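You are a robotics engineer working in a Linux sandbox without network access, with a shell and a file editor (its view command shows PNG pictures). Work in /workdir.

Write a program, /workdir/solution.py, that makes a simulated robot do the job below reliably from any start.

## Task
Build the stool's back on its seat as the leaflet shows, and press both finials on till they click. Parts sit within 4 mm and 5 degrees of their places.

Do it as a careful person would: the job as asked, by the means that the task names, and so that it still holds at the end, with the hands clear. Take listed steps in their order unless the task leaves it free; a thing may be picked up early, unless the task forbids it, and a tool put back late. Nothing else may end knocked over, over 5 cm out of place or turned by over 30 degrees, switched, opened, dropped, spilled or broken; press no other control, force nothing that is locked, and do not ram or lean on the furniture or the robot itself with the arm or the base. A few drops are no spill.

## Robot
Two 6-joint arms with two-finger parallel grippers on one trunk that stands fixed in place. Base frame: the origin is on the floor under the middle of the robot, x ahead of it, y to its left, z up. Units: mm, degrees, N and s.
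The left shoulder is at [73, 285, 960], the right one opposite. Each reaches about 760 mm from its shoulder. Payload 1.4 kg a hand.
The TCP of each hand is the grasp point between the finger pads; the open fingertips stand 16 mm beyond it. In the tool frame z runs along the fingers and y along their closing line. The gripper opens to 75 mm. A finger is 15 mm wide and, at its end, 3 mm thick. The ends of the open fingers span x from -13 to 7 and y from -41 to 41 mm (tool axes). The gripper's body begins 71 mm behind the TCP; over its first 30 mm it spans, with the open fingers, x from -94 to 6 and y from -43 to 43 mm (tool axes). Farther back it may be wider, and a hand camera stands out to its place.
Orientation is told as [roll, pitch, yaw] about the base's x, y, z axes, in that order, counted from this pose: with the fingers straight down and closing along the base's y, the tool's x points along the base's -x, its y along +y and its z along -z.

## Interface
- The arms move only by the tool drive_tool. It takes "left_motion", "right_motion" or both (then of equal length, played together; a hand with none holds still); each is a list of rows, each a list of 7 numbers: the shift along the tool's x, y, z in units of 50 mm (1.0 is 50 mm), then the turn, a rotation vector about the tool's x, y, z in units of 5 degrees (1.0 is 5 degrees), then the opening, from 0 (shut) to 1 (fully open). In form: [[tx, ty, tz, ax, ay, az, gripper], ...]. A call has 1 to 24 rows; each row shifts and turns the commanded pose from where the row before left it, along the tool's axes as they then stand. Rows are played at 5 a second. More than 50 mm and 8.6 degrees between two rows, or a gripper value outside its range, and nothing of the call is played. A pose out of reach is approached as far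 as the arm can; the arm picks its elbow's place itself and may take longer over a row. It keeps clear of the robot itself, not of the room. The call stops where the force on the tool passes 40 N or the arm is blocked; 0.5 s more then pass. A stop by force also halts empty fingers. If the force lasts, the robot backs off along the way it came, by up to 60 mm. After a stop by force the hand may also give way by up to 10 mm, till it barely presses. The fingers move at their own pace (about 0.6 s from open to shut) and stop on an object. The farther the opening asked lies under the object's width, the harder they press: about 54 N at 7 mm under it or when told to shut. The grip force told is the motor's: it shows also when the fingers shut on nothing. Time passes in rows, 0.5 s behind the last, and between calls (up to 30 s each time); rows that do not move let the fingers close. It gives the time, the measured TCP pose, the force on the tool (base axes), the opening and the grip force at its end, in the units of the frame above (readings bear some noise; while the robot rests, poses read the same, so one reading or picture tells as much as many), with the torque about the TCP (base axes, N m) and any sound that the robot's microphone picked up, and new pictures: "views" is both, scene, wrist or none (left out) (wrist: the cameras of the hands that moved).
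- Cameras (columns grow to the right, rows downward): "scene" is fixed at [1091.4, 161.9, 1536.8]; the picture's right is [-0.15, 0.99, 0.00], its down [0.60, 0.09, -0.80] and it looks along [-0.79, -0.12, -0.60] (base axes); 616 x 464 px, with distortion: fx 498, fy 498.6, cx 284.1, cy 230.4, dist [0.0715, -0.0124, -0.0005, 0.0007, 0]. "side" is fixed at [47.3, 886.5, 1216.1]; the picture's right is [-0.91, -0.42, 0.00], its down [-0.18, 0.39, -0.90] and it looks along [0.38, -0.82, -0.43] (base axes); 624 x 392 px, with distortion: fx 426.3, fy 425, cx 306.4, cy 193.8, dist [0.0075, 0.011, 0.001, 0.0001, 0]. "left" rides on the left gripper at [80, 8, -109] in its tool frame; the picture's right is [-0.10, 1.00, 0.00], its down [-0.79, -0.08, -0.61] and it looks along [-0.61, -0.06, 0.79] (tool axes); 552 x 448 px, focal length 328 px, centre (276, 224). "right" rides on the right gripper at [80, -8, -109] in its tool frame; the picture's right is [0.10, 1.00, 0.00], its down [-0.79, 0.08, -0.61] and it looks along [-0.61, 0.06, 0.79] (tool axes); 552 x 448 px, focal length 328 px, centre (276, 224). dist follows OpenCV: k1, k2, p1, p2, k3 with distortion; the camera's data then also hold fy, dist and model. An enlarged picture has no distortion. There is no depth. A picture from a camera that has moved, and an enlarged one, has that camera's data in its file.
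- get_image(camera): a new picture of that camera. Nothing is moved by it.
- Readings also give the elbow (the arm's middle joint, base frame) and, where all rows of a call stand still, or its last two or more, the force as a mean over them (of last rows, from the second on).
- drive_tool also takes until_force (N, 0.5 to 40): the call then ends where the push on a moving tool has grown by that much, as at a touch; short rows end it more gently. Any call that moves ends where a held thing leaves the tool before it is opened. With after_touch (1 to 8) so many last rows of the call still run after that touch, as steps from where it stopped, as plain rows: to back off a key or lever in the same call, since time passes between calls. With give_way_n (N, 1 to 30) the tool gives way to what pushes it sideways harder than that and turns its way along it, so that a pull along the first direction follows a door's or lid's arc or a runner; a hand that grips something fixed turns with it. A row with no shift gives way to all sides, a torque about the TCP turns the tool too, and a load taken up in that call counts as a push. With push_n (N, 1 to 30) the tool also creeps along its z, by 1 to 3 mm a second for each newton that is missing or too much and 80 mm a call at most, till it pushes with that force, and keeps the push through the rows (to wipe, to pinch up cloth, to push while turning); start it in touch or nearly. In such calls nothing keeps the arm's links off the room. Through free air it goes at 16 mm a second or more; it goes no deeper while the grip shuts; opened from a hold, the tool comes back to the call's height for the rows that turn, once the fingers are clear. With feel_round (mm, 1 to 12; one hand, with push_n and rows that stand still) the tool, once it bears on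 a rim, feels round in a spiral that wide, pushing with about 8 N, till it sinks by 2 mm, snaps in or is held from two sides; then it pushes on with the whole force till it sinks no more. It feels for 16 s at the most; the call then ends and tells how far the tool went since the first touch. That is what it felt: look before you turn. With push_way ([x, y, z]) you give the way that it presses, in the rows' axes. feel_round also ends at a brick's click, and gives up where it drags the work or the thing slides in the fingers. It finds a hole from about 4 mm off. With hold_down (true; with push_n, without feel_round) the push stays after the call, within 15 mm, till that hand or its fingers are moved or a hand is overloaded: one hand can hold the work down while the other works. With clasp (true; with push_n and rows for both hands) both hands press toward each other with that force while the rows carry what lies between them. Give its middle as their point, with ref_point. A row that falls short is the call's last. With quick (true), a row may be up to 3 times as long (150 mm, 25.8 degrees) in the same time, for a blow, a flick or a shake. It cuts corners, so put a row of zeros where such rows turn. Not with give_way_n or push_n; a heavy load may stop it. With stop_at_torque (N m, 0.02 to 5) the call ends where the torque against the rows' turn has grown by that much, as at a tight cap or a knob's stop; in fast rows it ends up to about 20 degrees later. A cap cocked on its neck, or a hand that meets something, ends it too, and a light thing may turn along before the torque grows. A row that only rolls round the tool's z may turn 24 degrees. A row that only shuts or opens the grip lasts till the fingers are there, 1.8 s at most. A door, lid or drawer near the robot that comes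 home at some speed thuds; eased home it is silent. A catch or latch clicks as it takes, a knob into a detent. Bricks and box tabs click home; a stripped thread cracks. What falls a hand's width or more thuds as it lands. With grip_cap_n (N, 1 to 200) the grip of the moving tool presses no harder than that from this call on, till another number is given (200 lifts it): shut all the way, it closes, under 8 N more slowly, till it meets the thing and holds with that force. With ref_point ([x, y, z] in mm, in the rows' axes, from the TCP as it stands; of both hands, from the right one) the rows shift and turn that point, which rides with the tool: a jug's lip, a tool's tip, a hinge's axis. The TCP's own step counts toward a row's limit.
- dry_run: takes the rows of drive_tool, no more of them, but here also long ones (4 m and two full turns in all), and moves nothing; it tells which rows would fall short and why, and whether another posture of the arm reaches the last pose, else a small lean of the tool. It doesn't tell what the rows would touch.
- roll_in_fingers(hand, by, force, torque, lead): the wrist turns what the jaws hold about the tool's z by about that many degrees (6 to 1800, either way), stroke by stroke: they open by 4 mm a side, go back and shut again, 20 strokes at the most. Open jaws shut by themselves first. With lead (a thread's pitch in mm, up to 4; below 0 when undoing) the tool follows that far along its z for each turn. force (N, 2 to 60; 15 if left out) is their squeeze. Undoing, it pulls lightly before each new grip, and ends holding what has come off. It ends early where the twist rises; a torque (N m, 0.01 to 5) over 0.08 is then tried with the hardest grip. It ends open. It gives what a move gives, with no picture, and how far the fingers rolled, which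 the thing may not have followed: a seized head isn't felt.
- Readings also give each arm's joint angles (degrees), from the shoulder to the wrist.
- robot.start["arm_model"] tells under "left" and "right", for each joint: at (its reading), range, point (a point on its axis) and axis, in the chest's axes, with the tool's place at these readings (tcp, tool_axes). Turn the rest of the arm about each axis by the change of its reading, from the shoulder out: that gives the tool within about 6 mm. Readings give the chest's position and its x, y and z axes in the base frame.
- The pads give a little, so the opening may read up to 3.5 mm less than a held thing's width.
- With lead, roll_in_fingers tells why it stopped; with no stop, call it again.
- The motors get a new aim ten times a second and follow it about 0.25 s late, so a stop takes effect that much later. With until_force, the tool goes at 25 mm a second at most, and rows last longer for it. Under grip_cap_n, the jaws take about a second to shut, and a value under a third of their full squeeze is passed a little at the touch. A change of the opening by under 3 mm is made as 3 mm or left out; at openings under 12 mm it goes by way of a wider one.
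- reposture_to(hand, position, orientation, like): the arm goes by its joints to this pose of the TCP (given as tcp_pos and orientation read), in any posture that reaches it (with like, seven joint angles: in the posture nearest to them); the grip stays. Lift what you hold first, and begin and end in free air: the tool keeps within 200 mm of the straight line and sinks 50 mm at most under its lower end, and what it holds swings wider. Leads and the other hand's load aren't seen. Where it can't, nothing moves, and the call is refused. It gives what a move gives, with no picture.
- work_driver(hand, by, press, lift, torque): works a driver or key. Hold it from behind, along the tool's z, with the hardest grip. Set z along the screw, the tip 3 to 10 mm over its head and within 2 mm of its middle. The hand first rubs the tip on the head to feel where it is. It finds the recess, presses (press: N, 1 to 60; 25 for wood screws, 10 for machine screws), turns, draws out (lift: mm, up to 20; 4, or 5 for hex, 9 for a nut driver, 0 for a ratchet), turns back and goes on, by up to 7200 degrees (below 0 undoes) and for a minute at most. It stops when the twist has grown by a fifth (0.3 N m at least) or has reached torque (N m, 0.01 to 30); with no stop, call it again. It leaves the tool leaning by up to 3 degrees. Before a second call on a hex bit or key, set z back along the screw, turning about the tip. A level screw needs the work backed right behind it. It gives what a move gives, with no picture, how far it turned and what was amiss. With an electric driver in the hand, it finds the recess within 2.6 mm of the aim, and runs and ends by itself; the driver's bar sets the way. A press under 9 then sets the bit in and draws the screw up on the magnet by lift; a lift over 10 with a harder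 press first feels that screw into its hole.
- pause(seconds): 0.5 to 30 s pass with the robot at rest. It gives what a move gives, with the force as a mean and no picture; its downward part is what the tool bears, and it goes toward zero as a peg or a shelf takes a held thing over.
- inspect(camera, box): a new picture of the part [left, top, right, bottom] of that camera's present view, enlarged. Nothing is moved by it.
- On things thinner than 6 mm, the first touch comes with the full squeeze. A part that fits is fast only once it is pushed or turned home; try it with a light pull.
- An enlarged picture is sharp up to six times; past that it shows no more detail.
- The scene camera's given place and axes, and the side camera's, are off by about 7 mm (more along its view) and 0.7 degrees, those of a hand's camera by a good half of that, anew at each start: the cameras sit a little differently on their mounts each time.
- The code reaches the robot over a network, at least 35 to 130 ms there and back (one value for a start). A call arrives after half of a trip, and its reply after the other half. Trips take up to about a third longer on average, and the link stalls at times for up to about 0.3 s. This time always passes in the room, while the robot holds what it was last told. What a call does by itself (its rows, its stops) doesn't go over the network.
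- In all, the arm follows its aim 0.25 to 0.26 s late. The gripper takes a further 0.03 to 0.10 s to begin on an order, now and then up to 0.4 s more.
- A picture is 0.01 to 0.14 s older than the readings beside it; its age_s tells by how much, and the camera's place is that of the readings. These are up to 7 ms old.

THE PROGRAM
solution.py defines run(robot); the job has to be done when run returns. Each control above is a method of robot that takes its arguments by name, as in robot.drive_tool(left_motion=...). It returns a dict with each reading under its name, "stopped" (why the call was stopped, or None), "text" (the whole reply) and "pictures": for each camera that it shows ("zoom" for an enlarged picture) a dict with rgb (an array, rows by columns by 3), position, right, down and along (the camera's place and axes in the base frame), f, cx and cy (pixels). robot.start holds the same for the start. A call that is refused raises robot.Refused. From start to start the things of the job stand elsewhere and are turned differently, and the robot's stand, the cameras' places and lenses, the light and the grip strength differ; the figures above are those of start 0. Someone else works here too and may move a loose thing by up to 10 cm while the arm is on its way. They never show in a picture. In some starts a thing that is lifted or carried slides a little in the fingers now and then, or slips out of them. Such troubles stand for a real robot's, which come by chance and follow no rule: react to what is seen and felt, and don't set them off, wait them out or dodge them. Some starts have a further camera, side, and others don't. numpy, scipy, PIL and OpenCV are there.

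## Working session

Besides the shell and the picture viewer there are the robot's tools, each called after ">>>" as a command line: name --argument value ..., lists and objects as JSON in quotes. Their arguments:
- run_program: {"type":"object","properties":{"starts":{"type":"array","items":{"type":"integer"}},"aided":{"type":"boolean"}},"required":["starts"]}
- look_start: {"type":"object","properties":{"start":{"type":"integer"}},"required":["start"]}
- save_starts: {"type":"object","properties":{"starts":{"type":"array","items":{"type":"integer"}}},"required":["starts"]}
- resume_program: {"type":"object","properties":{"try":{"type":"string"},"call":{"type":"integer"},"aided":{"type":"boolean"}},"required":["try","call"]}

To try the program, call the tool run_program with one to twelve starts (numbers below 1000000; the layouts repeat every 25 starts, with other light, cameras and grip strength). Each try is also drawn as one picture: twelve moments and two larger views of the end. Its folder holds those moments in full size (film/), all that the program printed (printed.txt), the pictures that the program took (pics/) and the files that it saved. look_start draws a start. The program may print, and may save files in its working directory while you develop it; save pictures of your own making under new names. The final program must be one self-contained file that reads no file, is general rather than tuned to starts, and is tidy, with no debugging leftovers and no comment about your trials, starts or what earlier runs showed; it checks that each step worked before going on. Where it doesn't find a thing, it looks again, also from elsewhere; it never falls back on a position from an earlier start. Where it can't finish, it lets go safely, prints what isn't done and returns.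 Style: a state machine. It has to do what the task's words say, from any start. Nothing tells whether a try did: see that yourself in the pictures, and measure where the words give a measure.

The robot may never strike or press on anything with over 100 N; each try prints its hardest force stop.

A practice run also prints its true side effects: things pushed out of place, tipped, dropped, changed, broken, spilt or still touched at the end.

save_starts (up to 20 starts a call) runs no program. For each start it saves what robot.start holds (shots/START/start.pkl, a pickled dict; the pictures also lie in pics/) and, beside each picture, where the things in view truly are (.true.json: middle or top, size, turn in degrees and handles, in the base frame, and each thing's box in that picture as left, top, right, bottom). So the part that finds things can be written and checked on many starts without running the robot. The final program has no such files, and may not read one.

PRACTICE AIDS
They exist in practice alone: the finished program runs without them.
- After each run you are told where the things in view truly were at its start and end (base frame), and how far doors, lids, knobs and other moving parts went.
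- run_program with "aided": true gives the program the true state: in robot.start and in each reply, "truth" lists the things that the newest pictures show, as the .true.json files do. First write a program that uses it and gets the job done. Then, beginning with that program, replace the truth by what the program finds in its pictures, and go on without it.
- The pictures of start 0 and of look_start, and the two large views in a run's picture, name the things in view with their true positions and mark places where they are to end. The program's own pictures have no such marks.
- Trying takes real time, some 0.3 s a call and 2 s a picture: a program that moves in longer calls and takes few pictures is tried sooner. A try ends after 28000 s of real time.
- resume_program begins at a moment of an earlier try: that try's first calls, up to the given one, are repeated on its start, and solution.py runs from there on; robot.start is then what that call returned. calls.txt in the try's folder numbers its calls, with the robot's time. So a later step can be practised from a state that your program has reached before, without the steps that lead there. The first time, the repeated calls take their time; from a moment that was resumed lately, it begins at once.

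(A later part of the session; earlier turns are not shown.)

>>> run_program --starts '[345,370,395,420,445,322,323,324,325,334,337,343]'

```text
start 345: the program ran to its end; ended at 1332 s after 547 calls; force stops 0; side effects: none; picture: runs/038_start345/film.png
truly, at the start (base frame, mm): back post middle [575.0, -290.0, 842.0], turned -90.0 degrees; spindle middle [505.0, -150.0, 827.0], turned -90.0 degrees; spindle middle [435.0, -220.0, 827.0], turned -90.0 degrees; spindle middle [505.0, -220.0, 827.0], turned -90.0 degrees; spindle middle [505.0, -290.0, 827.0], turned -90.0 degrees; spindle middle [575.0, -220.0, 827.0], turned -90.0 degrees; spindle middle [435.0, -150.0, 827.0], turned -90.0 degrees; back post middle [575.0, -150.0, 842.0], turned -90.0 degrees; back rail middle [436.0, 493.0, 756.0], turned 69.0 degrees; ball finial middle [736.0, -256.0, 754.0], turned 121.0 degrees; ball finial middle [366.0, -336.0, 754.0], turned -136.0 degrees; stool seat middle [458.0, 100.0, 754.0], turned -90.0 degrees
truly, at the end (base frame, mm): back post middle [500.0, -22.0, 845.0], turned -60.0 degrees; spindle middle [565.0, 36.0, 830.0], turned -74.0 degrees; spindle middle [565.0, 164.0, 830.0], turned -37.0 degrees; spindle middle [580.0, 78.0, 830.0], turned -47.0 degrees; spindle middle [580.0, 122.0, 830.0], turned -59.0 degrees; spindle middle [537.0, 1.0, 830.0], turned -69.0 degrees; spindle middle [537.0, 199.0, 830.0], turned -44.0 degrees; back post middle [500.0, 222.0, 845.0], turned -88.0 degrees; back rail middle [539.0, 100.0, 914.0], turned -90.0 degrees; ball finial middle [751.0, -231.0, 754.0], turned 27.0 degrees; ball finial middle [366.0, -336.0, 754.0], turned -136.0 degrees; stool seat middle [458.0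, 100.0, 754.0], turned -90.0 degrees
the hand does not get to the finial | the hand does not get to the finial | the hand does not get to the finial | the hand does not get to the finial | the hand does not get to the finial | the hand does not get to the finial | the hand does not get to the finial | the hand does not get to the finial | the hand does not get to the finial | the hand does not get to the finial | the hand does not get to the finial | the right arm cannot reach the place | GIVE_UP #543 t=1321  | not done: left finial, right finial | END #547 t=1332 placed 9

start 370: the program ran to its end; ended at 1191 s after 498 calls; force stops 0; side effects: none; picture: runs/038_start370/film.png
truly, at the start (base frame, mm): back post middle [575.0, -290.0, 842.0], turned -90.0 degrees; spindle middle [505.0, -150.0, 827.0], turned -90.0 degrees; spindle middle [435.0, -220.0, 827.0], turned -90.0 degrees; spindle middle [505.0, -220.0, 827.0], turned -90.0 degrees; spindle middle [505.0, -290.0, 827.0], turned -90.0 degrees; spindle middle [575.0, -220.0, 827.0], turned -90.0 degrees; spindle middle [435.0, -150.0, 827.0], turned -90.0 degrees; back post middle [575.0, -150.0, 842.0], turned -90.0 degrees; back rail middle [436.0, 493.0, 756.0], turned 69.0 degrees; ball finial middle [736.0, -256.0, 754.0], turned 121.0 degrees; ball finial middle [366.0, -336.0, 754.0], turned -136.0 degrees; stool seat middle [458.0, 100.0, 754.0], turned -90.0 degrees
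truly, at the end (base frame, mm): back post middle [500.0, -22.0, 845.0], turned -82.0 degrees; spindle middle [565.0, 36.0, 830.0], turned -65.0 degrees; spindle middle [565.0, 164.0, 830.0], turned -36.0 degrees; spindle middle [580.0, 77.0, 830.0], turned -36.0 degrees; spindle middle [580.0, 122.0, 830.0], turned -59.0 degrees; spindle middle [537.0, 1.0, 830.0], turned -68.0 degrees; spindle middle [537.0, 199.0, 830.0], turned -42.0 degrees; back post middle [500.0, 222.0, 845.0], turned -74.0 degrees; back rail middle [539.0, 100.0, 914.0], turned -90.0 degrees; ball finial middle [500.0, 222.0, 949.0], turned -39.0 degrees; ball finial middle [500.0, -22.0, 949.0], turned -141.0 degrees; stool seat middle [458.0, 100.0, 754.0], turned -90.0 degrees
END #498 t=1191 placed 11

start 395: the program ran to its end; ended at 1257 s after 525 calls; force stops 0; side effects: none; picture: runs/038_start395/film.png
truly, at the start (base frame, mm): back post middle [575.0, -290.0, 842.0], turned -90.0 degrees; spindle middle [505.0, -150.0, 827.0], turned -90.0 degrees; spindle middle [435.0, -220.0, 827.0], turned -90.0 degrees; spindle middle [505.0, -220.0, 827.0], turned -90.0 degrees; spindle middle [505.0, -290.0, 827.0], turned -90.0 degrees; spindle middle [575.0, -220.0, 827.0], turned -90.0 degrees; spindle middle [435.0, -150.0, 827.0], turned -90.0 degrees; back post middle [575.0, -150.0, 842.0], turned -90.0 degrees; back rail middle [436.0, 493.0, 756.0], turned 69.0 degrees; ball finial middle [736.0, -256.0, 754.0], turned 121.0 degrees; ball finial middle [366.0, -336.0, 754.0], turned -136.0 degrees; stool seat middle [458.0, 100.0, 754.0], turned -90.0 degrees
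truly, at the end (base frame, mm): back post middle [500.0, -22.0, 845.0], turned -73.0 degrees; spindle middle [565.0, 36.0, 830.0], turned -66.0 degrees; spindle middle [565.0, 164.0, 830.0], turned -36.0 degrees; spindle middle [580.0, 78.0, 830.0], turned -46.0 degrees; spindle middle [580.0, 122.0, 830.0], turned -66.0 degrees; spindle middle [537.0, 1.0, 830.0], turned -70.0 degrees; spindle middle [537.0, 199.0, 830.0], turned -43.0 degrees; back post middle [500.0, 222.0, 845.0], turned -88.0 degrees; back rail middle [539.0, 100.0, 914.0], turned -90.0 degrees; ball finial middle [500.0, 223.0, 949.0], turned -45.0 degrees; ball finial middle [500.0, -22.0, 949.0], turned -134.0 degrees; stool seat middle [458.0, 100.0, 754.0], turned -90.0 degrees
the finial was not gripped | END #525 t=1257 placed 11

start 420: the program ran to its end; ended at 1294 s after 550 calls; force stops 0; side effects: none; picture: runs/038_start420/film.png
truly, at the start (base frame, mm): back post middle [575.0, -290.0, 842.0], turned -90.0 degrees; spindle middle [505.0, -150.0, 827.0], turned -90.0 degrees; spindle middle [435.0, -220.0, 827.0], turned -90.0 degrees; spindle middle [505.0, -220.0, 827.0], turned -90.0 degrees; spindle middle [505.0, -290.0, 827.0], turned -90.0 degrees; spindle middle [575.0, -220.0, 827.0], turned -90.0 degrees; spindle middle [435.0, -150.0, 827.0], turned -90.0 degrees; back post middle [575.0, -150.0, 842.0], turned -90.0 degrees; back rail middle [436.0, 493.0, 756.0], turned 69.0 degrees; ball finial middle [736.0, -256.0, 754.0], turned 121.0 degrees; ball finial middle [366.0, -336.0, 754.0], turned -136.0 degrees; stool seat middle [458.0, 100.0, 754.0], turned -90.0 degrees
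truly, at the end (base frame, mm): back post middle [500.0, -22.0, 845.0], turned -73.0 degrees; spindle middle [565.0, 36.0, 830.0], turned -65.0 degrees; spindle middle [565.0, 164.0, 830.0], turned -36.0 degrees; spindle middle [580.0, 78.0, 830.0], turned -48.0 degrees; spindle middle [580.0, 122.0, 830.0], turned -59.0 degrees; spindle middle [537.0, 1.0, 830.0], turned -68.0 degrees; spindle middle [537.0, 199.0, 830.0], turned -53.0 degrees; back post middle [500.0, 222.0, 845.0], turned -89.0 degrees; back rail middle [539.0, 100.0, 914.0], turned -90.0 degrees; ball finial middle [500.0, 222.0, 949.0], turned -3.0 degrees; ball finial middle [500.0, -22.0, 949.0], turned -147.0 degrees; stool seat middle [458.0, 100.0, 754.0], turned -90.0 degrees
the right finial does not go in | END #550 t=1294 placed 11

start 445: the program ran to its end; ended at 1175 s after 493 calls; force stops 0; side effects: none; picture: runs/038_start445/film.png
truly, at the start (base frame, mm): back post middle [575.0, -290.0, 842.0], turned -90.0 degrees; spindle middle [505.0, -150.0, 827.0], turned -90.0 degrees; spindle middle [435.0, -220.0, 827.0], turned -90.0 degrees; spindle middle [505.0, -220.0, 827.0], turned -90.0 degrees; spindle middle [505.0, -290.0, 827.0], turned -90.0 degrees; spindle middle [575.0, -220.0, 827.0], turned -90.0 degrees; spindle middle [435.0, -150.0, 827.0], turned -90.0 degrees; back post middle [575.0, -150.0, 842.0], turned -90.0 degrees; back rail middle [436.0, 493.0, 756.0], turned 69.0 degrees; ball finial middle [736.0, -256.0, 754.0], turned 121.0 degrees; ball finial middle [366.0, -336.0, 754.0], turned -136.0 degrees; stool seat middle [458.0, 100.0, 754.0], turned -90.0 degrees
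truly, at the end (base frame, mm): back post middle [500.0, -22.0, 845.0], turned -73.0 degrees; spindle middle [565.0, 36.0, 830.0], turned -65.0 degrees; spindle middle [565.0, 164.0, 830.0], turned -38.0 degrees; spindle middle [580.0, 78.0, 830.0], turned -46.0 degrees; spindle middle [580.0, 122.0, 830.0], turned -60.0 degrees; spindle middle [537.0, 1.0, 830.0], turned -68.0 degrees; spindle middle [537.0, 199.0, 830.0], turned -43.0 degrees; back post middle [500.0, 222.0, 845.0], turned -84.0 degrees; back rail middle [539.0, 100.0, 914.0], turned -90.0 degrees; ball finial middle [500.0, 222.0, 949.0], turned 75.0 degrees; ball finial middle [500.0, -22.0, 949.0], turned -155.0 degrees; stool seat middle [458.0, 100.0, 754.0], turned -90.0 degrees
END #493 t=1175 placed 11

start 322: the program ran to its end; ended at 1064 s after 476 calls; force stops 0; side effects: none; picture: runs/038_start322/film.png
truly, at the start (base frame, mm): back post middle [475.0, -440.0, 842.0], turned -90.0 degrees; spindle middle [405.0, -300.0, 827.0], turned -90.0 degrees; spindle middle [335.0, -370.0, 827.0], turned -90.0 degrees; spindle middle [405.0, -370.0, 827.0], turned -90.0 degrees; spindle middle [405.0, -440.0, 827.0], turned -90.0 degrees; spindle middle [475.0, -370.0, 827.0], turned -90.0 degrees; spindle middle [335.0, -300.0, 827.0], turned -90.0 degrees; back post middle [475.0, -300.0, 842.0], turned -90.0 degrees; back rail middle [424.0, 288.0, 756.0], turned 142.0 degrees; ball finial middle [236.0, -247.0, 754.0], turned 145.0 degrees; ball finial middle [307.0, -520.0, 754.0], turned 174.0 degrees; stool seat middle [358.0, -50.0, 754.0], turned -90.0 degrees
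truly, at the end (base frame, mm): back post middle [400.0, -172.0, 845.0], turned -52.0 degrees; spindle middle [480.0, -27.0, 830.0], turned -2.0 degrees; spindle middle [480.0, -72.0, 830.0], turned 20.0 degrees; spindle middle [465.0, -114.0, 830.0], turned -20.0 degrees; spindle middle [437.0, 49.0, 830.0], turned -46.0 degrees; spindle middle [438.0, -149.0, 830.0], turned -57.0 degrees; spindle middle [465.0, 14.0, 830.0], turned 37.0 degrees; back post middle [400.0, 72.0, 845.0], turned -58.0 degrees; back rail middle [439.0, -50.0, 914.0], turned -90.0 degrees; ball finial middle [400.0, 72.0, 949.0], turned 114.0 degrees; ball finial middle [400.0, -172.0, 949.0], turned -148.0 degrees; stool seat middle [358.0, -50.0, 754.0], turned -90.0 degrees
END #476 t=1064 placed 11

start 323: the program ran to its end; ended at 967 s after 447 calls; force stops 0; side effects: none; picture: runs/038_start323/film.png
truly, at the start (base frame, mm): back post middle [625.0, -340.0, 842.0], turned -90.0 degrees; spindle middle [555.0, -200.0, 827.0], turned -90.0 degrees; spindle middle [485.0, -270.0, 827.0], turned -90.0 degrees; spindle middle [555.0, -270.0, 827.0], turned -90.0 degrees; spindle middle [555.0, -340.0, 827.0], turned -90.0 degrees; spindle middle [625.0, -270.0, 827.0], turned -90.0 degrees; spindle middle [485.0, -200.0, 827.0], turned -90.0 degrees; back post middle [625.0, -200.0, 842.0], turned -90.0 degrees; back rail middle [477.0, 438.0, 756.0], turned -35.0 degrees; ball finial middle [344.0, -372.0, 754.0], turned 163.0 degrees; ball finial middle [344.0, -157.0, 754.0], turned 122.0 degrees; stool seat middle [508.0, 50.0, 754.0], turned -90.0 degrees
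truly, at the end (base frame, mm): back post middle [550.0, 172.0, 845.0], turned -64.0 degrees; spindle middle [615.0, -14.0, 830.0], turned -65.0 degrees; spindle middle [587.0, 149.0, 830.0], turned -56.0 degrees; spindle middle [630.0, 72.0, 830.0], turned -60.0 degrees; spindle middle [630.0, 28.0, 830.0], turned -21.0 degrees; spindle middle [587.0, -49.0, 830.0], turned -67.0 degrees; spindle middle [615.0, 114.0, 830.0], turned -60.0 degrees; back post middle [550.0, -72.0, 845.0], turned -76.0 degrees; back rail middle [589.0, 50.0, 914.0], turned -90.0 degrees; ball finial middle [550.0, -72.0, 949.0], turned -167.0 degrees; ball finial middle [550.0, 172.0, 949.0], turned -95.0 degrees
END #447 t=967 placed 11

start 324: the program ran to its end; ended at 1136 s after 490 calls; force stops 0; side effects: none; picture: runs/038_start324/film.png
truly, at the start (base frame, mm): back post middle [575.0, -440.0, 842.0], turned -90.0 degrees; spindle middle [505.0, -300.0, 827.0], turned -90.0 degrees; spindle middle [435.0, -370.0, 827.0], turned -90.0 degrees; spindle middle [505.0, -370.0, 827.0], turned -90.0 degrees; spindle middle [505.0, -440.0, 827.0], turned -90.0 degrees; spindle middle [575.0, -370.0, 827.0], turned -90.0 degrees; spindle middle [435.0, -300.0, 827.0], turned -90.0 degrees; back post middle [575.0, -300.0, 842.0], turned -90.0 degrees; back rail middle [429.0, 282.0, 756.0], turned -48.0 degrees; ball finial middle [341.0, -535.0, 754.0], turned 19.0 degrees; ball finial middle [323.0, -424.0, 754.0], turned -105.0 degrees; stool seat middle [458.0, -50.0, 754.0], turned -90.0 degrees
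truly, at the end (base frame, mm): back post middle [500.0, -172.0, 845.0], turned -90.0 degrees; spindle middle [580.0, -28.0, 830.0], turned -18.0 degrees; spindle middle [537.0, 49.0, 830.0], turned -30.0 degrees; spindle middle [580.0, -72.0, 830.0], turned -30.0 degrees; spindle middle [565.0, -114.0, 830.0], turned -31.0 degrees; spindle middle [537.0, -149.0, 830.0], turned -66.0 degrees; spindle middle [565.0, 14.0, 830.0], turned 0.0 degrees; back post middle [500.0, 72.0, 845.0], turned -90.0 degrees; back rail middle [539.0, -50.0, 914.0], turned -90.0 degrees; ball finial middle [500.0, 72.0, 949.0], turned 96.0 degrees; ball finial middle [500.0, -172.0, 949.0], turned -143.0 degrees; stool seat middle [458.0, -50.0, 754.0], turned -90.0 degrees
the finial is not seen in front of the hand | the left finial does not go in | END #490 t=1136 placed 11

start 325: the program ran to its end; ended at 1105 s after 495 calls; force stops 0; side effects: none; picture: runs/038_start325/film.png
truly, at the start (base frame, mm): back post middle [475.0, -340.0, 842.0], turned -90.0 degrees; spindle middle [405.0, -200.0, 827.0], turned -90.0 degrees; spindle middle [335.0, -270.0, 827.0], turned -90.0 degrees; spindle middle [405.0, -270.0, 827.0], turned -90.0 degrees; spindle middle [405.0, -340.0, 827.0], turned -90.0 degrees; spindle middle [475.0, -270.0, 827.0], turned -90.0 degrees; spindle middle [335.0, -200.0, 827.0], turned -90.0 degrees; back post middle [475.0, -200.0, 842.0], turned -90.0 degrees; back rail middle [357.0, 369.0, 756.0], turned 154.0 degrees; ball finial middle [417.0, -463.0, 754.0], turned -75.0 degrees; ball finial middle [231.0, -309.0, 754.0], turned 82.0 degrees; stool seat middle [358.0, 50.0, 754.0], turned -90.0 degrees
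truly, at the end (base frame, mm): back post middle [400.0, -72.0, 845.0], turned -82.0 degrees; spindle middle [465.0, 114.0, 830.0], turned -3.0 degrees; spindle middle [480.0, 28.0, 830.0], turned -89.0 degrees; spindle middle [465.0, -14.0, 830.0], turned -32.0 degrees; spindle middle [480.0, 72.0, 830.0], turned -31.0 degrees; spindle middle [437.0, -49.0, 830.0], turned -61.0 degrees; spindle middle [437.0, 149.0, 830.0], turned -55.0 degrees; back post middle [400.0, 172.0, 845.0], turned -109.0 degrees; back rail middle [439.0, 50.0, 914.0], turned -90.0 degrees; ball finial middle [400.0, 172.0, 949.0], turned -26.0 degrees; ball finial middle [400.0, -72.0, 949.0], turned -62.0 degrees; leaflet middle [660.0, 316.0, 873.0], turned -86.0 degrees; stool seat middle [358.0, 50.0, 754.0], turned -90.0 degrees
the left finial does not go in | END #495 t=1105 placed 11

start 334: the program ran to its end; ended at 1241 s after 616 calls; force stops 0; side effects: none; picture: runs/038_start334/film.png
truly, at the start (base frame, mm): back post middle [525.0, -290.0, 842.0], turned -90.0 degrees; spindle middle [455.0, -150.0, 827.0], turned -90.0 degrees; spindle middle [385.0, -220.0, 827.0], turned -90.0 degrees; spindle middle [455.0, -220.0, 827.0], turned -90.0 degrees; spindle middle [455.0, -290.0, 827.0], turned -90.0 degrees; spindle middle [525.0, -220.0, 827.0], turned -90.0 degrees; spindle middle [385.0, -150.0, 827.0], turned -90.0 degrees; back post middle [525.0, -150.0, 842.0], turned -90.0 degrees; back rail middle [388.0, 466.0, 756.0], turned -97.0 degrees; ball finial middle [603.0, -206.0, 754.0], turned 69.0 degrees; ball finial middle [603.0, -381.0, 754.0], turned 15.0 degrees; stool seat middle [407.0, 100.0, 754.0], turned -90.0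 degrees
truly, at the end (base frame, mm): back post middle [449.0, 223.0, 845.0], turned -79.0 degrees; spindle middle [530.0, 122.0, 830.0], turned -18.0 degrees; spindle middle [530.0, 78.0, 830.0], turned -17.0 degrees; spindle middle [515.0, 36.0, 830.0], turned -61.0 degrees; spindle middle [515.0, 164.0, 830.0], turned -9.0 degrees; spindle middle [487.0, 1.0, 830.0], turned -68.0 degrees; spindle middle [487.0, 199.0, 830.0], turned -51.0 degrees; back post middle [535.0, -159.0, 842.0], turned -102.0 degrees; back rail middle [388.0, 466.0, 756.0], turned -97.0 degrees; ball finial middle [606.0, -206.0, 754.0], turned 25.0 degrees; ball finial middle [603.0, -381.0, 754.0], turned 15.0 degrees; stool seat middle [407.0, 100.0, 754.0], turned -90.0 degrees; leaflet middle [699.0, 505.0, 873.0], turned -103.0 degrees
the post is not seen in front of the hand | the post is not where it was | the post is not seen in front of the hand | the post is not where it was | the post is not where it was | the post is not where it was | the post is not where it was | the post is not where it was | the post is not where it was | the post is not where it was | the post is not where it was | the post is not where it was | the post is not where it was | GIVE_UP #612 t=1231  | not done: right post, rail, left finial, right finial | END #616 t=1241 placed 7

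start 337: the program ran to its end; ended at 1065 s after 466 calls; force stops 0; side effects: none; picture: runs/038_start337/film.png
truly, at the start (base frame, mm): back post middle [575.0, -440.0, 842.0], turned -90.0 degrees; spindle middle [505.0, -300.0, 827.0], turned -90.0 degrees; spindle middle [435.0, -370.0, 827.0], turned -90.0 degrees; spindle middle [505.0, -370.0, 827.0], turned -90.0 degrees; spindle middle [505.0, -440.0, 827.0], turned -90.0 degrees; spindle middle [575.0, -370.0, 827.0], turned -90.0 degrees; spindle middle [435.0, -300.0, 827.0], turned -90.0 degrees; back post middle [575.0, -300.0, 842.0], turned -90.0 degrees; back rail middle [452.0, 319.0, 756.0], turned -49.0 degrees; ball finial middle [302.0, -522.0, 754.0], turned -147.0 degrees; ball finial middle [684.0, -465.0, 754.0], turned 178.0 degrees; stool seat middle [458.0, -50.0, 754.0], turned -90.0 degrees
truly, at the end (base frame, mm): back post middle [500.0, -172.0, 845.0], turned -89.0 degrees; spindle middle [580.0, -28.0, 830.0], turned -23.0 degrees; spindle middle [537.0, 49.0, 830.0], turned -30.0 degrees; spindle middle [580.0, -72.0, 830.0], turned -23.0 degrees; spindle middle [565.0, -114.0, 830.0], turned -38.0 degrees; spindle middle [537.0, -149.0, 830.0], turned -66.0 degrees; spindle middle [565.0, 14.0, 830.0], turned 9.0 degrees; back post middle [499.0, 72.0, 845.0], turned -66.0 degrees; back rail middle [539.0, -50.0, 914.0], turned -90.0 degrees; ball finial middle [500.0, -173.0, 949.0], turned -99.0 degrees; ball finial middle [500.0, 73.0, 949.0], turned -100.0 degrees; stool seat middle [458.0, -50.0, 754.0], turned -90.0 degrees
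END #466 t=1065 placed 11

start 343: the program ran to its end; ended at 1073 s after 469 calls; force stops 0; side effects: none; picture: runs/038_start343/film.png
truly, at the start (base frame, mm): back post middle [575.0, -340.0, 842.0], turned -90.0 degrees; spindle middle [505.0, -200.0, 827.0], turned -90.0 degrees; spindle middle [435.0, -270.0, 827.0], turned -90.0 degrees; spindle middle [505.0, -270.0, 827.0], turned -90.0 degrees; spindle middle [505.0, -340.0, 827.0], turned -90.0 degrees; spindle middle [575.0, -270.0, 827.0], turned -90.0 degrees; spindle middle [435.0, -200.0, 827.0], turned -90.0 degrees; back post middle [575.0, -200.0, 842.0], turned -90.0 degrees; back rail middle [495.0, 427.0, 756.0], turned -90.0 degrees; ball finial middle [327.0, -235.0, 754.0], turned -127.0 degrees; ball finial middle [722.0, -132.0, 754.0], turned 46.0 degrees; stool seat middle [458.0, 50.0, 754.0], turned -90.0 degrees
truly, at the end (base frame, mm): back post middle [500.0, -72.0, 845.0], turned -79.0 degrees; spindle middle [565.0, -14.0, 830.0], turned -62.0 degrees; spindle middle [580.0, 72.0, 830.0], turned -21.0 degrees; spindle middle [580.0, 28.0, 830.0], turned -38.0 degrees; spindle middle [565.0, 114.0, 830.0], turned -40.0 degrees; spindle middle [537.0, -49.0, 830.0], turned -67.0 degrees; spindle middle [537.0, 149.0, 830.0], turned -56.0 degrees; back post middle [500.0, 172.0, 845.0], turned -60.0 degrees; back rail middle [539.0, 50.0, 914.0], turned -90.0 degrees; ball finial middle [500.0, -72.0, 949.0], turned -145.0 degrees; ball finial middle [500.0, 172.0, 949.0], turned -165.0 degrees; stool seat middle [458.0, 50.0, 754.0], turned -90.0 degrees
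the finial is not seen in front of the hand | END #469 t=1073 placed 11
```

```bash
cd /workdir; n=$(grep -n "TAKE.*finial" runs/038_start345/trace.txt | head -1 | cut -d: -f1); sed -n "$((n-4)),$((n+75))p" runs/038_start345/trace.txt | cut -c1-190; sed -n 3,7p runs/038_start345/trace.txt | cut -c1-250
```

```text
   approach right 2 miss [-1.4 -1.   2.3] bias [-0.   1.7 -2.7  1.2 -0.4 -0. ]
LOOK #364 t=834 
   fit finial #370 r [ 283.9 -323.   -17.2] moved [-1.4  0.5  0. ] lean 79.0@-57 yaw -57.4 q 0.94
   fit finial #370 r [ 284.2 -324.4  -17.2] moved [-0.2  0.1  0. ] lean 79.0@-57 yaw -57.4 q 0.93
TAKE #370 t=843 right finial no. 10 at [ 295.6 -341.2  -13. ] cost 121 tilt 58 head -18 -> (array([-55., 100.,  15.]), 79)
   fit finial #373 r [ 283.7 -322.6  -16.8] moved [-0.3  0.4  0.4] lean 79.0@-57 yaw -57.4 q 0.88
   approach right 1 miss [-4.5 11.6 24. ] bias [-0.4  2.  -2.1 -0.5  0.3  0. ]
the hand does not get to the finial
RECOVER #375 t=865 
LOOK #379 t=873 
   fit finial #385 r [ 283.7 -323.7  -17.2] moved [-0.2  0.1  0. ] lean 79.0@-57 yaw -58.0 q 0.93
   fit finial #385 r [ 278.2 -328.3  -17.2] moved [0.1 0.3 0. ] lean 79.0@-58 yaw -58.9 q 0.93
TAKE #385 t=882 right finial no. 10 at [ 289.4 -346.7  -13. ] cost 119 tilt 57 head 27 -> (array([-55., -35.,  15.]), 79)
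   fit finial #388 r [ 282.6 -323.1  -18.4] moved [ 4.4  5.1 -1.2] lean 79.0@-58 yaw -58.9 q 0.92
   approach right 5 miss [-5.8 -5.1 -3.8] bias [  0.6  10.  -16.8   9.5  -1.3   1.3]
the hand does not get to the finial
RECOVER #394 t=922 
LOOK #398 t=931 
   fit finial #404 r [ 288.1 -322.7  -17.2] moved [0.3 0.4 0. ] lean 79.0@-57 yaw -57.2 q 0.91
   fit finial #404 r [ 283.3 -324.2  -17.2] moved [-0.7  0.1  0. ] lean 79.0@-56 yaw -56.8 q 0.92
TAKE #404 t=941 right finial no. 10 at [ 295.1 -342.3  -13. ] cost 133 tilt 57 head 17 -> (array([-55., -35.,  15.]), 79)
   fit finial #407 r [ 286.5 -322.4  -18.6] moved [ 3.2  1.8 -1.4] lean 79.0@-56 yaw -56.8 q 0.93
   approach right 2 miss [-6.3 -8.5 20.5] bias [ 0.6  7.6 -9.9  1.5 -0.8 -0.5]
the hand does not get to the finial
RECOVER #410 t=966 
LOOK #414 t=974 
   fit finial #420 r [ 285.7 -322.1  -17.2] moved [0.2 0.5 0. ] lean 79.0@-57 yaw -57.2 q 0.94
   fit finial #420 r [ 284.2 -323.3  -17.2] moved [-0.5  0.6  0. ] lean 79.0@-56 yaw -56.2 q 0.93
TAKE #420 t=983 right finial no. 10 at [ 297.4 -340.2  -13. ] cost 131 tilt 58 head -18 -> (array([-55., 100.,  15.]), 79)
   fit finial #423 r [ 287.1 -322.3  -17.6] moved [ 1.4 -0.3 -0.4] lean 79.0@-57 yaw -57.2 q 0.87
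   approach right 1 miss [-4.3 10.2 24.5] bias [-0.4  2.3 -2.3 -0.3  0.3  0. ]
the hand does not get to the finial
RECOVER #425 t=1006 
LOOK #429 t=1014 
   fit finial #436 r [ 286.8 -324.9  -17.2] moved [-0.4  0.3  0. ] lean 79.0@-56 yaw -56.2 q 0.92
   fit finial #436 r [ 284.3 -325.   -17.2] moved [ 0.  -0.2  0. ] lean 79.0@-57 yaw -57.8 q 0.93
TAKE #436 t=1027 right finial no. 10 at [ 295.8 -343.3  -13. ] cost 141 tilt 58 head -18 -> (array([-55., 100.,  15.]), 79)
   fit finial #439 r [ 285.8 -322.1  -18.5] moved [ 1.5  2.9 -1.3] lean 79.0@-57 yaw -57.8 q 0.83
   approach right 1 miss [-4.7 11.4 26. ] bias [-0.4  2.1 -2.1 -0.3  0.3  0. ]
the hand does not get to the finial
RECOVER #441 t=1052 
LOOK #445 t=1060 
   fit finial #451 r [ 288.8 -323.9  -17.2] moved [-0.3  1.1  0. ] lean 79.0@-56 yaw -56.5 q 0.88
   fit finial #451 r [ 285.4 -323.5  -17.2] moved [-1.  0.  0.] lean 79.0@-59 yaw -59.2 q 0.93
TAKE #451 t=1070 right finial no. 10 at [ 296.5 -342.1  -13. ] cost 144 tilt 57 head 15 -> (array([-55., -35.,  15.]), 79)
   fit finial #454 r [ 286.2 -321.8  -19.2] moved [ 0.8  1.7 -2. ] lean 79.0@-59 yaw -59.2 q 0.93
   approach right 1 miss [-7.1 -8.3 21.5] bias [ 0.3  2.6 -2.6  0.3 -0.4 -0.3]
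the hand does not get to the finial
RECOVER #456 t=1092 
LOOK #460 t=1100 
   fit finial #466 r [ 285.7 -321.8  -17.2] moved [0.3 0.7 0. ] lean 79.0@-59 yaw -59.1 q 0.94
   fit finial #466 r [ 284.7 -323.6  -17.2] moved [-0.2  0.3  0. ] lean 79.0@-57 yaw -57.5 q 0.93
TAKE #466 t=1107 right finial no. 10 at [ 296.8 -340.3  -13. ] cost 151 tilt 58 head -20 -> (array([-55., 100.,  15.]), 79)
   fit finial #469 r [ 288.4 -322.   -17.7] moved [ 2.7 -0.2 -0.5] lean 79.0@-59 yaw -59.1 q 0.85
   approach right 1 miss [-5.  13.8 24.7] bias [-0.5  3.  -3.   0.1  0.3 -0.1]
the hand does not get to the finial
RECOVER #471 t=1129 
LOOK #475 t=1137 
   fit finial #481 r [ 283.4 -323.   -17.2] moved [0.  0.2 0. ] lean 79.0@-57 yaw -57.3 q 0.94
   fit finial #481 r [ 281.2 -325.9  -17.2] moved [-0.5 -0.7 -0. ] lean 79.0@-58 yaw -58.1 q 0.92
TAKE #481 t=1146 right finial no. 10 at [ 295.  -341.2  -13. ] cost 154 tilt 57 head 17 -> (array([-55., -35.,  15.]), 79)
   fit finial #484 r [ 285.4 -322.7  -19.1] moved [ 2.1  0.3 -1.9] lean 79.0@-57 yaw -57.3 q 0.93
   approach right 1 miss [-4.8 -8.7 22.7] bias [ 0.3  3.2 -3.2  0.5 -0.4 -0.2]
the hand does not get to the finial
RECOVER #486 t=1169 
LOOK #490 t=1177 
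   fit finial #496 r [ 289.2 -321.6  -17.2] moved [-1.7  0.2  0. ] lean 79.0@-57 yaw -57.6 q 0.94
   fit finial #496 r [ 285.1 -323.1  -17.2] moved [-0.1  0.6  0. ] lean 79.0@-57 yaw -57.7 q 0.94
TAKE #496 t=1184 right finial no. 10 at [ 300.8 -339.8  -13. ] cost 161 tilt 57 head -6 -> (array([-55., -35.,  15.]), 79)
   fit finial #499 r [ 286.9 -321.9  -17.7] moved [-2.3 -0.3 -0.5] lean 79.0@-57 yaw -57.6 q 0.93
   approach right 1 miss [-4.6 -0.4 22.9] bias [-0.   2.7 -2.7 -0.3  0.   0.2]
the hand does not get to the finial
RECOVER #501 t=1206 
LOOK #505 t=1214 
   fit finial #511 r [ 288.6 -323.4  -17.2] moved [-1.3  0.3  0. ] lean 79.0@-56 yaw -56.0 q 0.90
   fit finial #511 r [ 284.9 -324.7  -17.2] moved [-0.8 -0.2  0. ] lean 79.0@-58 yaw -58.7 q 0.93
TAKE #511 t=1224 right finial no. 10 at [ 296.1 -343.1  -13. ] cost 164 tilt 57 head 15 -> (array([-55., -35.,  15.]), 79)
   fit finial #514 r [ 286.5 -322.1  -18.7] moved [ 1.6  2.6 -1.5] lean 79.0@-58 yaw -58.7 q 0.93
   approach right 1 miss [-5.8 -9.8 21.8] bias [ 0.3  2.9 -2.9  0.4 -0.4 -0.1]
the hand does not get to the finial
left 7 zero [-0.3  0.2 -0.1 -2.2  0.5  0.1] foot [-405.7  198.5  193.4] lens [ 4.  -2.6  1.2 -0.3 -0.1  0.1] sag [-0.1 -0.3  0.2] white [110.6 101.7  87.5] 8:0.5 8:0.5 8:0.5 8:0.4 5:0.7 8:0.9 4:1.3
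right 6 zero [-0.8  0.7 -0.5 -2.9  0.8 -1.3] foot [-412.8 -395.1  197.2] lens [-4.3  3.2 -0.1  0.1  0.3  0.2] sag [ 0.1 -0.2  0.1] white [108.  102.2  89.6] 7:0.7 8:0.7 7:1.3 8:0.4 7:0.9 5:1.1
SURVEY #43 t=66 
  boxes [('rack', -47.0, -419.0, 146.0, -228.0)]
   pos [ 121. -394.] pos [ 118.  -254.2] spi [ -20.7 -323.8] spi [  49.3 -393.5] spi [ -21.7 -253.4] spi [  48.9 -253.8] spi [ 119.  -323.8] spi [  48.3 -322.8] rai [-17.1 400.1] 158 fin [ 280.9 -367. ] -58 fin [ -89.4 -436.3] 46 early []
```

```bash
cd /workdir; sed -n 3,8p runs/038_start334/trace.txt | cut -c1-330; n=$(grep -n "TAKE.*post" runs/038_start334/trace.txt | head -1 | cut -d: -f1); sed -n "$((n-1)),$((n+75))p" runs/038_start334/trace.txt | grep -v "   tie" | cut -c1-170
```

```text
left 7 zero [-0.2  0.6 -0.4  2.7  0.1  1.7] foot [-336.3  202.4  191.1] lens [ 0.8 -0.5 -1.2 -0.2 -0.  -0.1] sag [-0.2 -0.4  0.2] white [110.6 100.2  89. ] 8:0.6 8:0.4 8:0.7 8:0.4 6:0.8 8:1.0 5:0.9
right 6 zero [-0.8  0.2  0.4  1.6  1.  -1.3] foot [-343.1 -393.8  192.1] lens [ 0.8 -2.4 -7.2 -0.  -0.3 -0.1] sag [-0.2 -0.4  0.1] white [110.2 100.2  89.3] 8:0.9 8:0.8 7:0.6 8:0.3 8:0.8 5:2.3
SURVEY #43 t=66 
  boxes [('rack', -49.0, -417.0, 142.0, -228.0)]
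   pos [ 117.  -392.4] pos [ 116.5 -252.9] spi [ -23.8 -253.1] spi [  46.8 -392.3] spi [ -23.3 -321.3] spi [ 116.6 -322.9] spi [  46.6 -322.5] spi [  45.3 -254.1] rai [-35.1 315.1] -12 fin [ 206.5 -314.8] -108 fin [ 192.  -487.1] -166 early []
TAKE #64 t=96 left spindle no. 3 at [ -23.8 -253.1   60.6] cost 5 tilt 54 head -52 -> spindle 6
   fit spindle #229 rl [ 87.7 -99.3 -22.2] moved [ 0.3  0.8 -2.2] lean 0.6@139 yaw 30.0 q 0.93
TAKE #229 t=474 left post no. 2 at [ 116.5 -252.9   76.2] cost 7 tilt 61 head -22 -> left post
   fit group #234 l [8.5 0.7 4.9] moved [7.6 0.5 5.3] lean 0.1@148 yaw -0.1 q 0.55
   fit post #234 l [ 124.6 -252.8  -17.8] moved [ 0.3 -0.1 -0. ] lean 0.2@80 yaw -0.1 q 0.28
the post is not seen in front of the hand
RECOVER #234 t=486 
TAKE #235 t=488 right post no. 1 at [ 117.  -392.4   76.2] cost 7 tilt 61 head 0 -> left post
   fit group #238 r [ 5.3 -4.  -8.3] moved [ 3.9 -3.1 -2.4] lean 1.3@70 yaw -0.4 q 0.73
   fit post #238 r [ 119.8 -397.2  -23.6] moved [-0.1 -0.   0.3] lean 1.0@73 yaw -0.4 q 0.69
   approach right 3 miss [ 1.  -1.1  0.4] bias [ 0.3 -0.4 -0.1  0.2  0.4  0.2]
   grip 200 w 23.0 F [-3.5 -0.8  2.7]
LINE_UP #244 t=511 
   fit post #253 r [ 42.4 121.2  30.7] moved [-1.   0.1  1. ] lean 1.6@-29 yaw 8.3 q 0.82
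   fit post #253 l [ 43.9 121.6  21.4] moved [-0.6 -0.2 -8.3] lean 1.4@-56 yaw 8.3 q 0.65
   fit post #253 rl [ 42.5 121.   30.6] moved [-0.4  0.3  0.9] lean 1.8@-17 yaw 8.3 q 0.60
   fit post #253 rl [ 42.4 120.9  30.6] moved [-0.1  0.7  0.8] lean 1.9@-8 yaw 8.3 q 0.60
   approach right 3 miss [-1.4 -0.4  0.3] bias [ 0.1  1.1 -1.9  0.7  0.8  0.3]
   fit post #258 rl [ 49.7 122.4   4.9] moved [ 3.8  0.  -1.4] lean 0.8@9 yaw 7.8 q 0.64
   fit post #258 rl [ 48.8 122.6   4.6] moved [ 8.   0.3 -1.9] lean 3.8@2 yaw 7.8 q 0.62
   approach right 2 miss [ 0.4 -0.7  0.7] bias [ 0.2  1.1 -1.6  0.1  0.9  0. ]
   fit post #262 rl [ 47.3 121.8   6.8] moved [1.1 0.5 0.1] lean 1.8@17 yaw 7.3 q 0.60
   fit post #262 rl [ 46.9 122.    6.6] moved [ 4.4  0.6 -0.4] lean 3.9@8 yaw 7.3 q 0.64
   approach right 3 miss [0.8 1.8 1.7] bias [ 0.2  1.2 -1.7  0.2  0.8  0.1]
   fit post #267 rl [ 48.4 126.    2.5] moved [-1.1  0.8 -5.2] lean 0.7@-135 yaw 7.6 q 0.82
   approach right 3 miss [-0.6 -0.3 -0.3] bias [ 0.   1.2 -1.9  0.5  0.8  0.1]
   fit post #272 rl [ 47.9 123.4   5.5] moved [-0.5  1.1 -0.2] lean 0.5@-165 yaw 7.5 q 0.70
LOWER #272 t=577 
   sink: tcp off [0.5 0.4 3. ] turn [ 0.7 -0.5 -0.4] F [-2.1 -5.5  4.1] w 23.5
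CHECK #273 t=581 
   release: off [0.3 0.  3.1] lean 0.8@-123 yaw 7.1 F [-2.1 -5.5  4.1] w 23.5
 SHORT 274 right row 1 (row 1: the arm can't take that pose from this posture; short by 0.0 mm and 3.0 degrees)
   fit post #278 rl [ 48.8 122.8 -19.6] moved [-0.2 -0.1  0.4] lean 0.3@-176 yaw 7.5 q 0.58
LOOK #278 t=586 
   fit post #284 rr [ 123.4 -254.6  -28.1] moved [ 5.9 -2.1 -5.1] lean 0.6@-160 yaw -0.0 q 0.61
LOOK #284 t=596 
   fit post #290 rr [ 132.5 -247.8  -23.8] moved [-22.3   5.9 -15.7] lean 92.2@-10 yaw 170.1 q 0.30
   fit post #290 rr [ 347.4 -274.6  -74.2] moved [  9.5  -3.1 -12.1] lean 59.6@-179 yaw 176.1 q 0.23
the post is not where it was
RECOVER #290 t=608 
SEARCH #291 t=612 
LOOK #294 t=616 
   fit post #300 rr [ 106.5 -256.2  -26.7] moved [-18.5 -29.6 -11.1] lean 90.8@8 yaw -172.0 q 0.24
   fit post #300 rr [ 313.4 -232.9    6.1] moved [ -7.  -30.9   6.2] lean 99.8@-174 yaw 12.2 q 0.27
TAKE #300 t=626 right post no. 12 at [ 255.8 -238.9  -14.1] cost 30 tilt 40 head 1 -> (array([-40., -55.,  12.]), 90)
   fit post #303 r [ 349.6 -216.9  -13.1] moved [-5.3 19.4 -0.6] lean 90.9@-178 yaw 3.9 q 0.10
the post is not seen in front of the hand
RECOVER #303 t=634 
LOOK #304 t=636 
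   fit post #310 rr [ 339.8 -235.5  -12. ] moved [-15.1   1.3  -1.9] lean 92.3@-178 yaw 1.8 q 0.01
   fit post #310 rr [ 136.2 -258.   -14.1] moved [-21.8  -2.4  -3.8] lean 92.1@9 yaw -172.1 q 0.00
LOOK #310 t=645 
   fit post #318 ll [285.9  15.7 -43.7] moved [-11.2  -8.7  -5.3] lean 74.6@-111 yaw -121.5 q 0.19
   fit post #318 ll [ 210.3 -125.4   16.6] moved [ 5.3 13.3 -4.5] lean 109.5@52 yaw -129.1 q 0.12
the post is not where it was
RECOVER #318 t=663 
SEARCH #319 t=666 
SEARCH #322 t=670 
SEARCH #325 t=676 
SEARCH #328 t=681 
SEARCH #331 t=687 
LOOK #334 t=694 
   fit post #340 rr [ 395.2 -141.1  -33.4] moved [-0.  0.  0.] lean 82.1@-161 yaw -160.8 q 0.00
   fit post #340 rr [ 208.6 -203.1  -33.4] moved [-0.  0.  0.] lean 82.1@18 yaw 19.2 q 0.00
SEARCH #340 t=706 
LOOK #343 t=713 
   fit post #349 rr [ 122.1 -254.8  -27.2] moved [-0.5 -1.6 -6.5] lean 8.2@79 yaw -0.3 q 0.60
LOOK #349 t=726 
```

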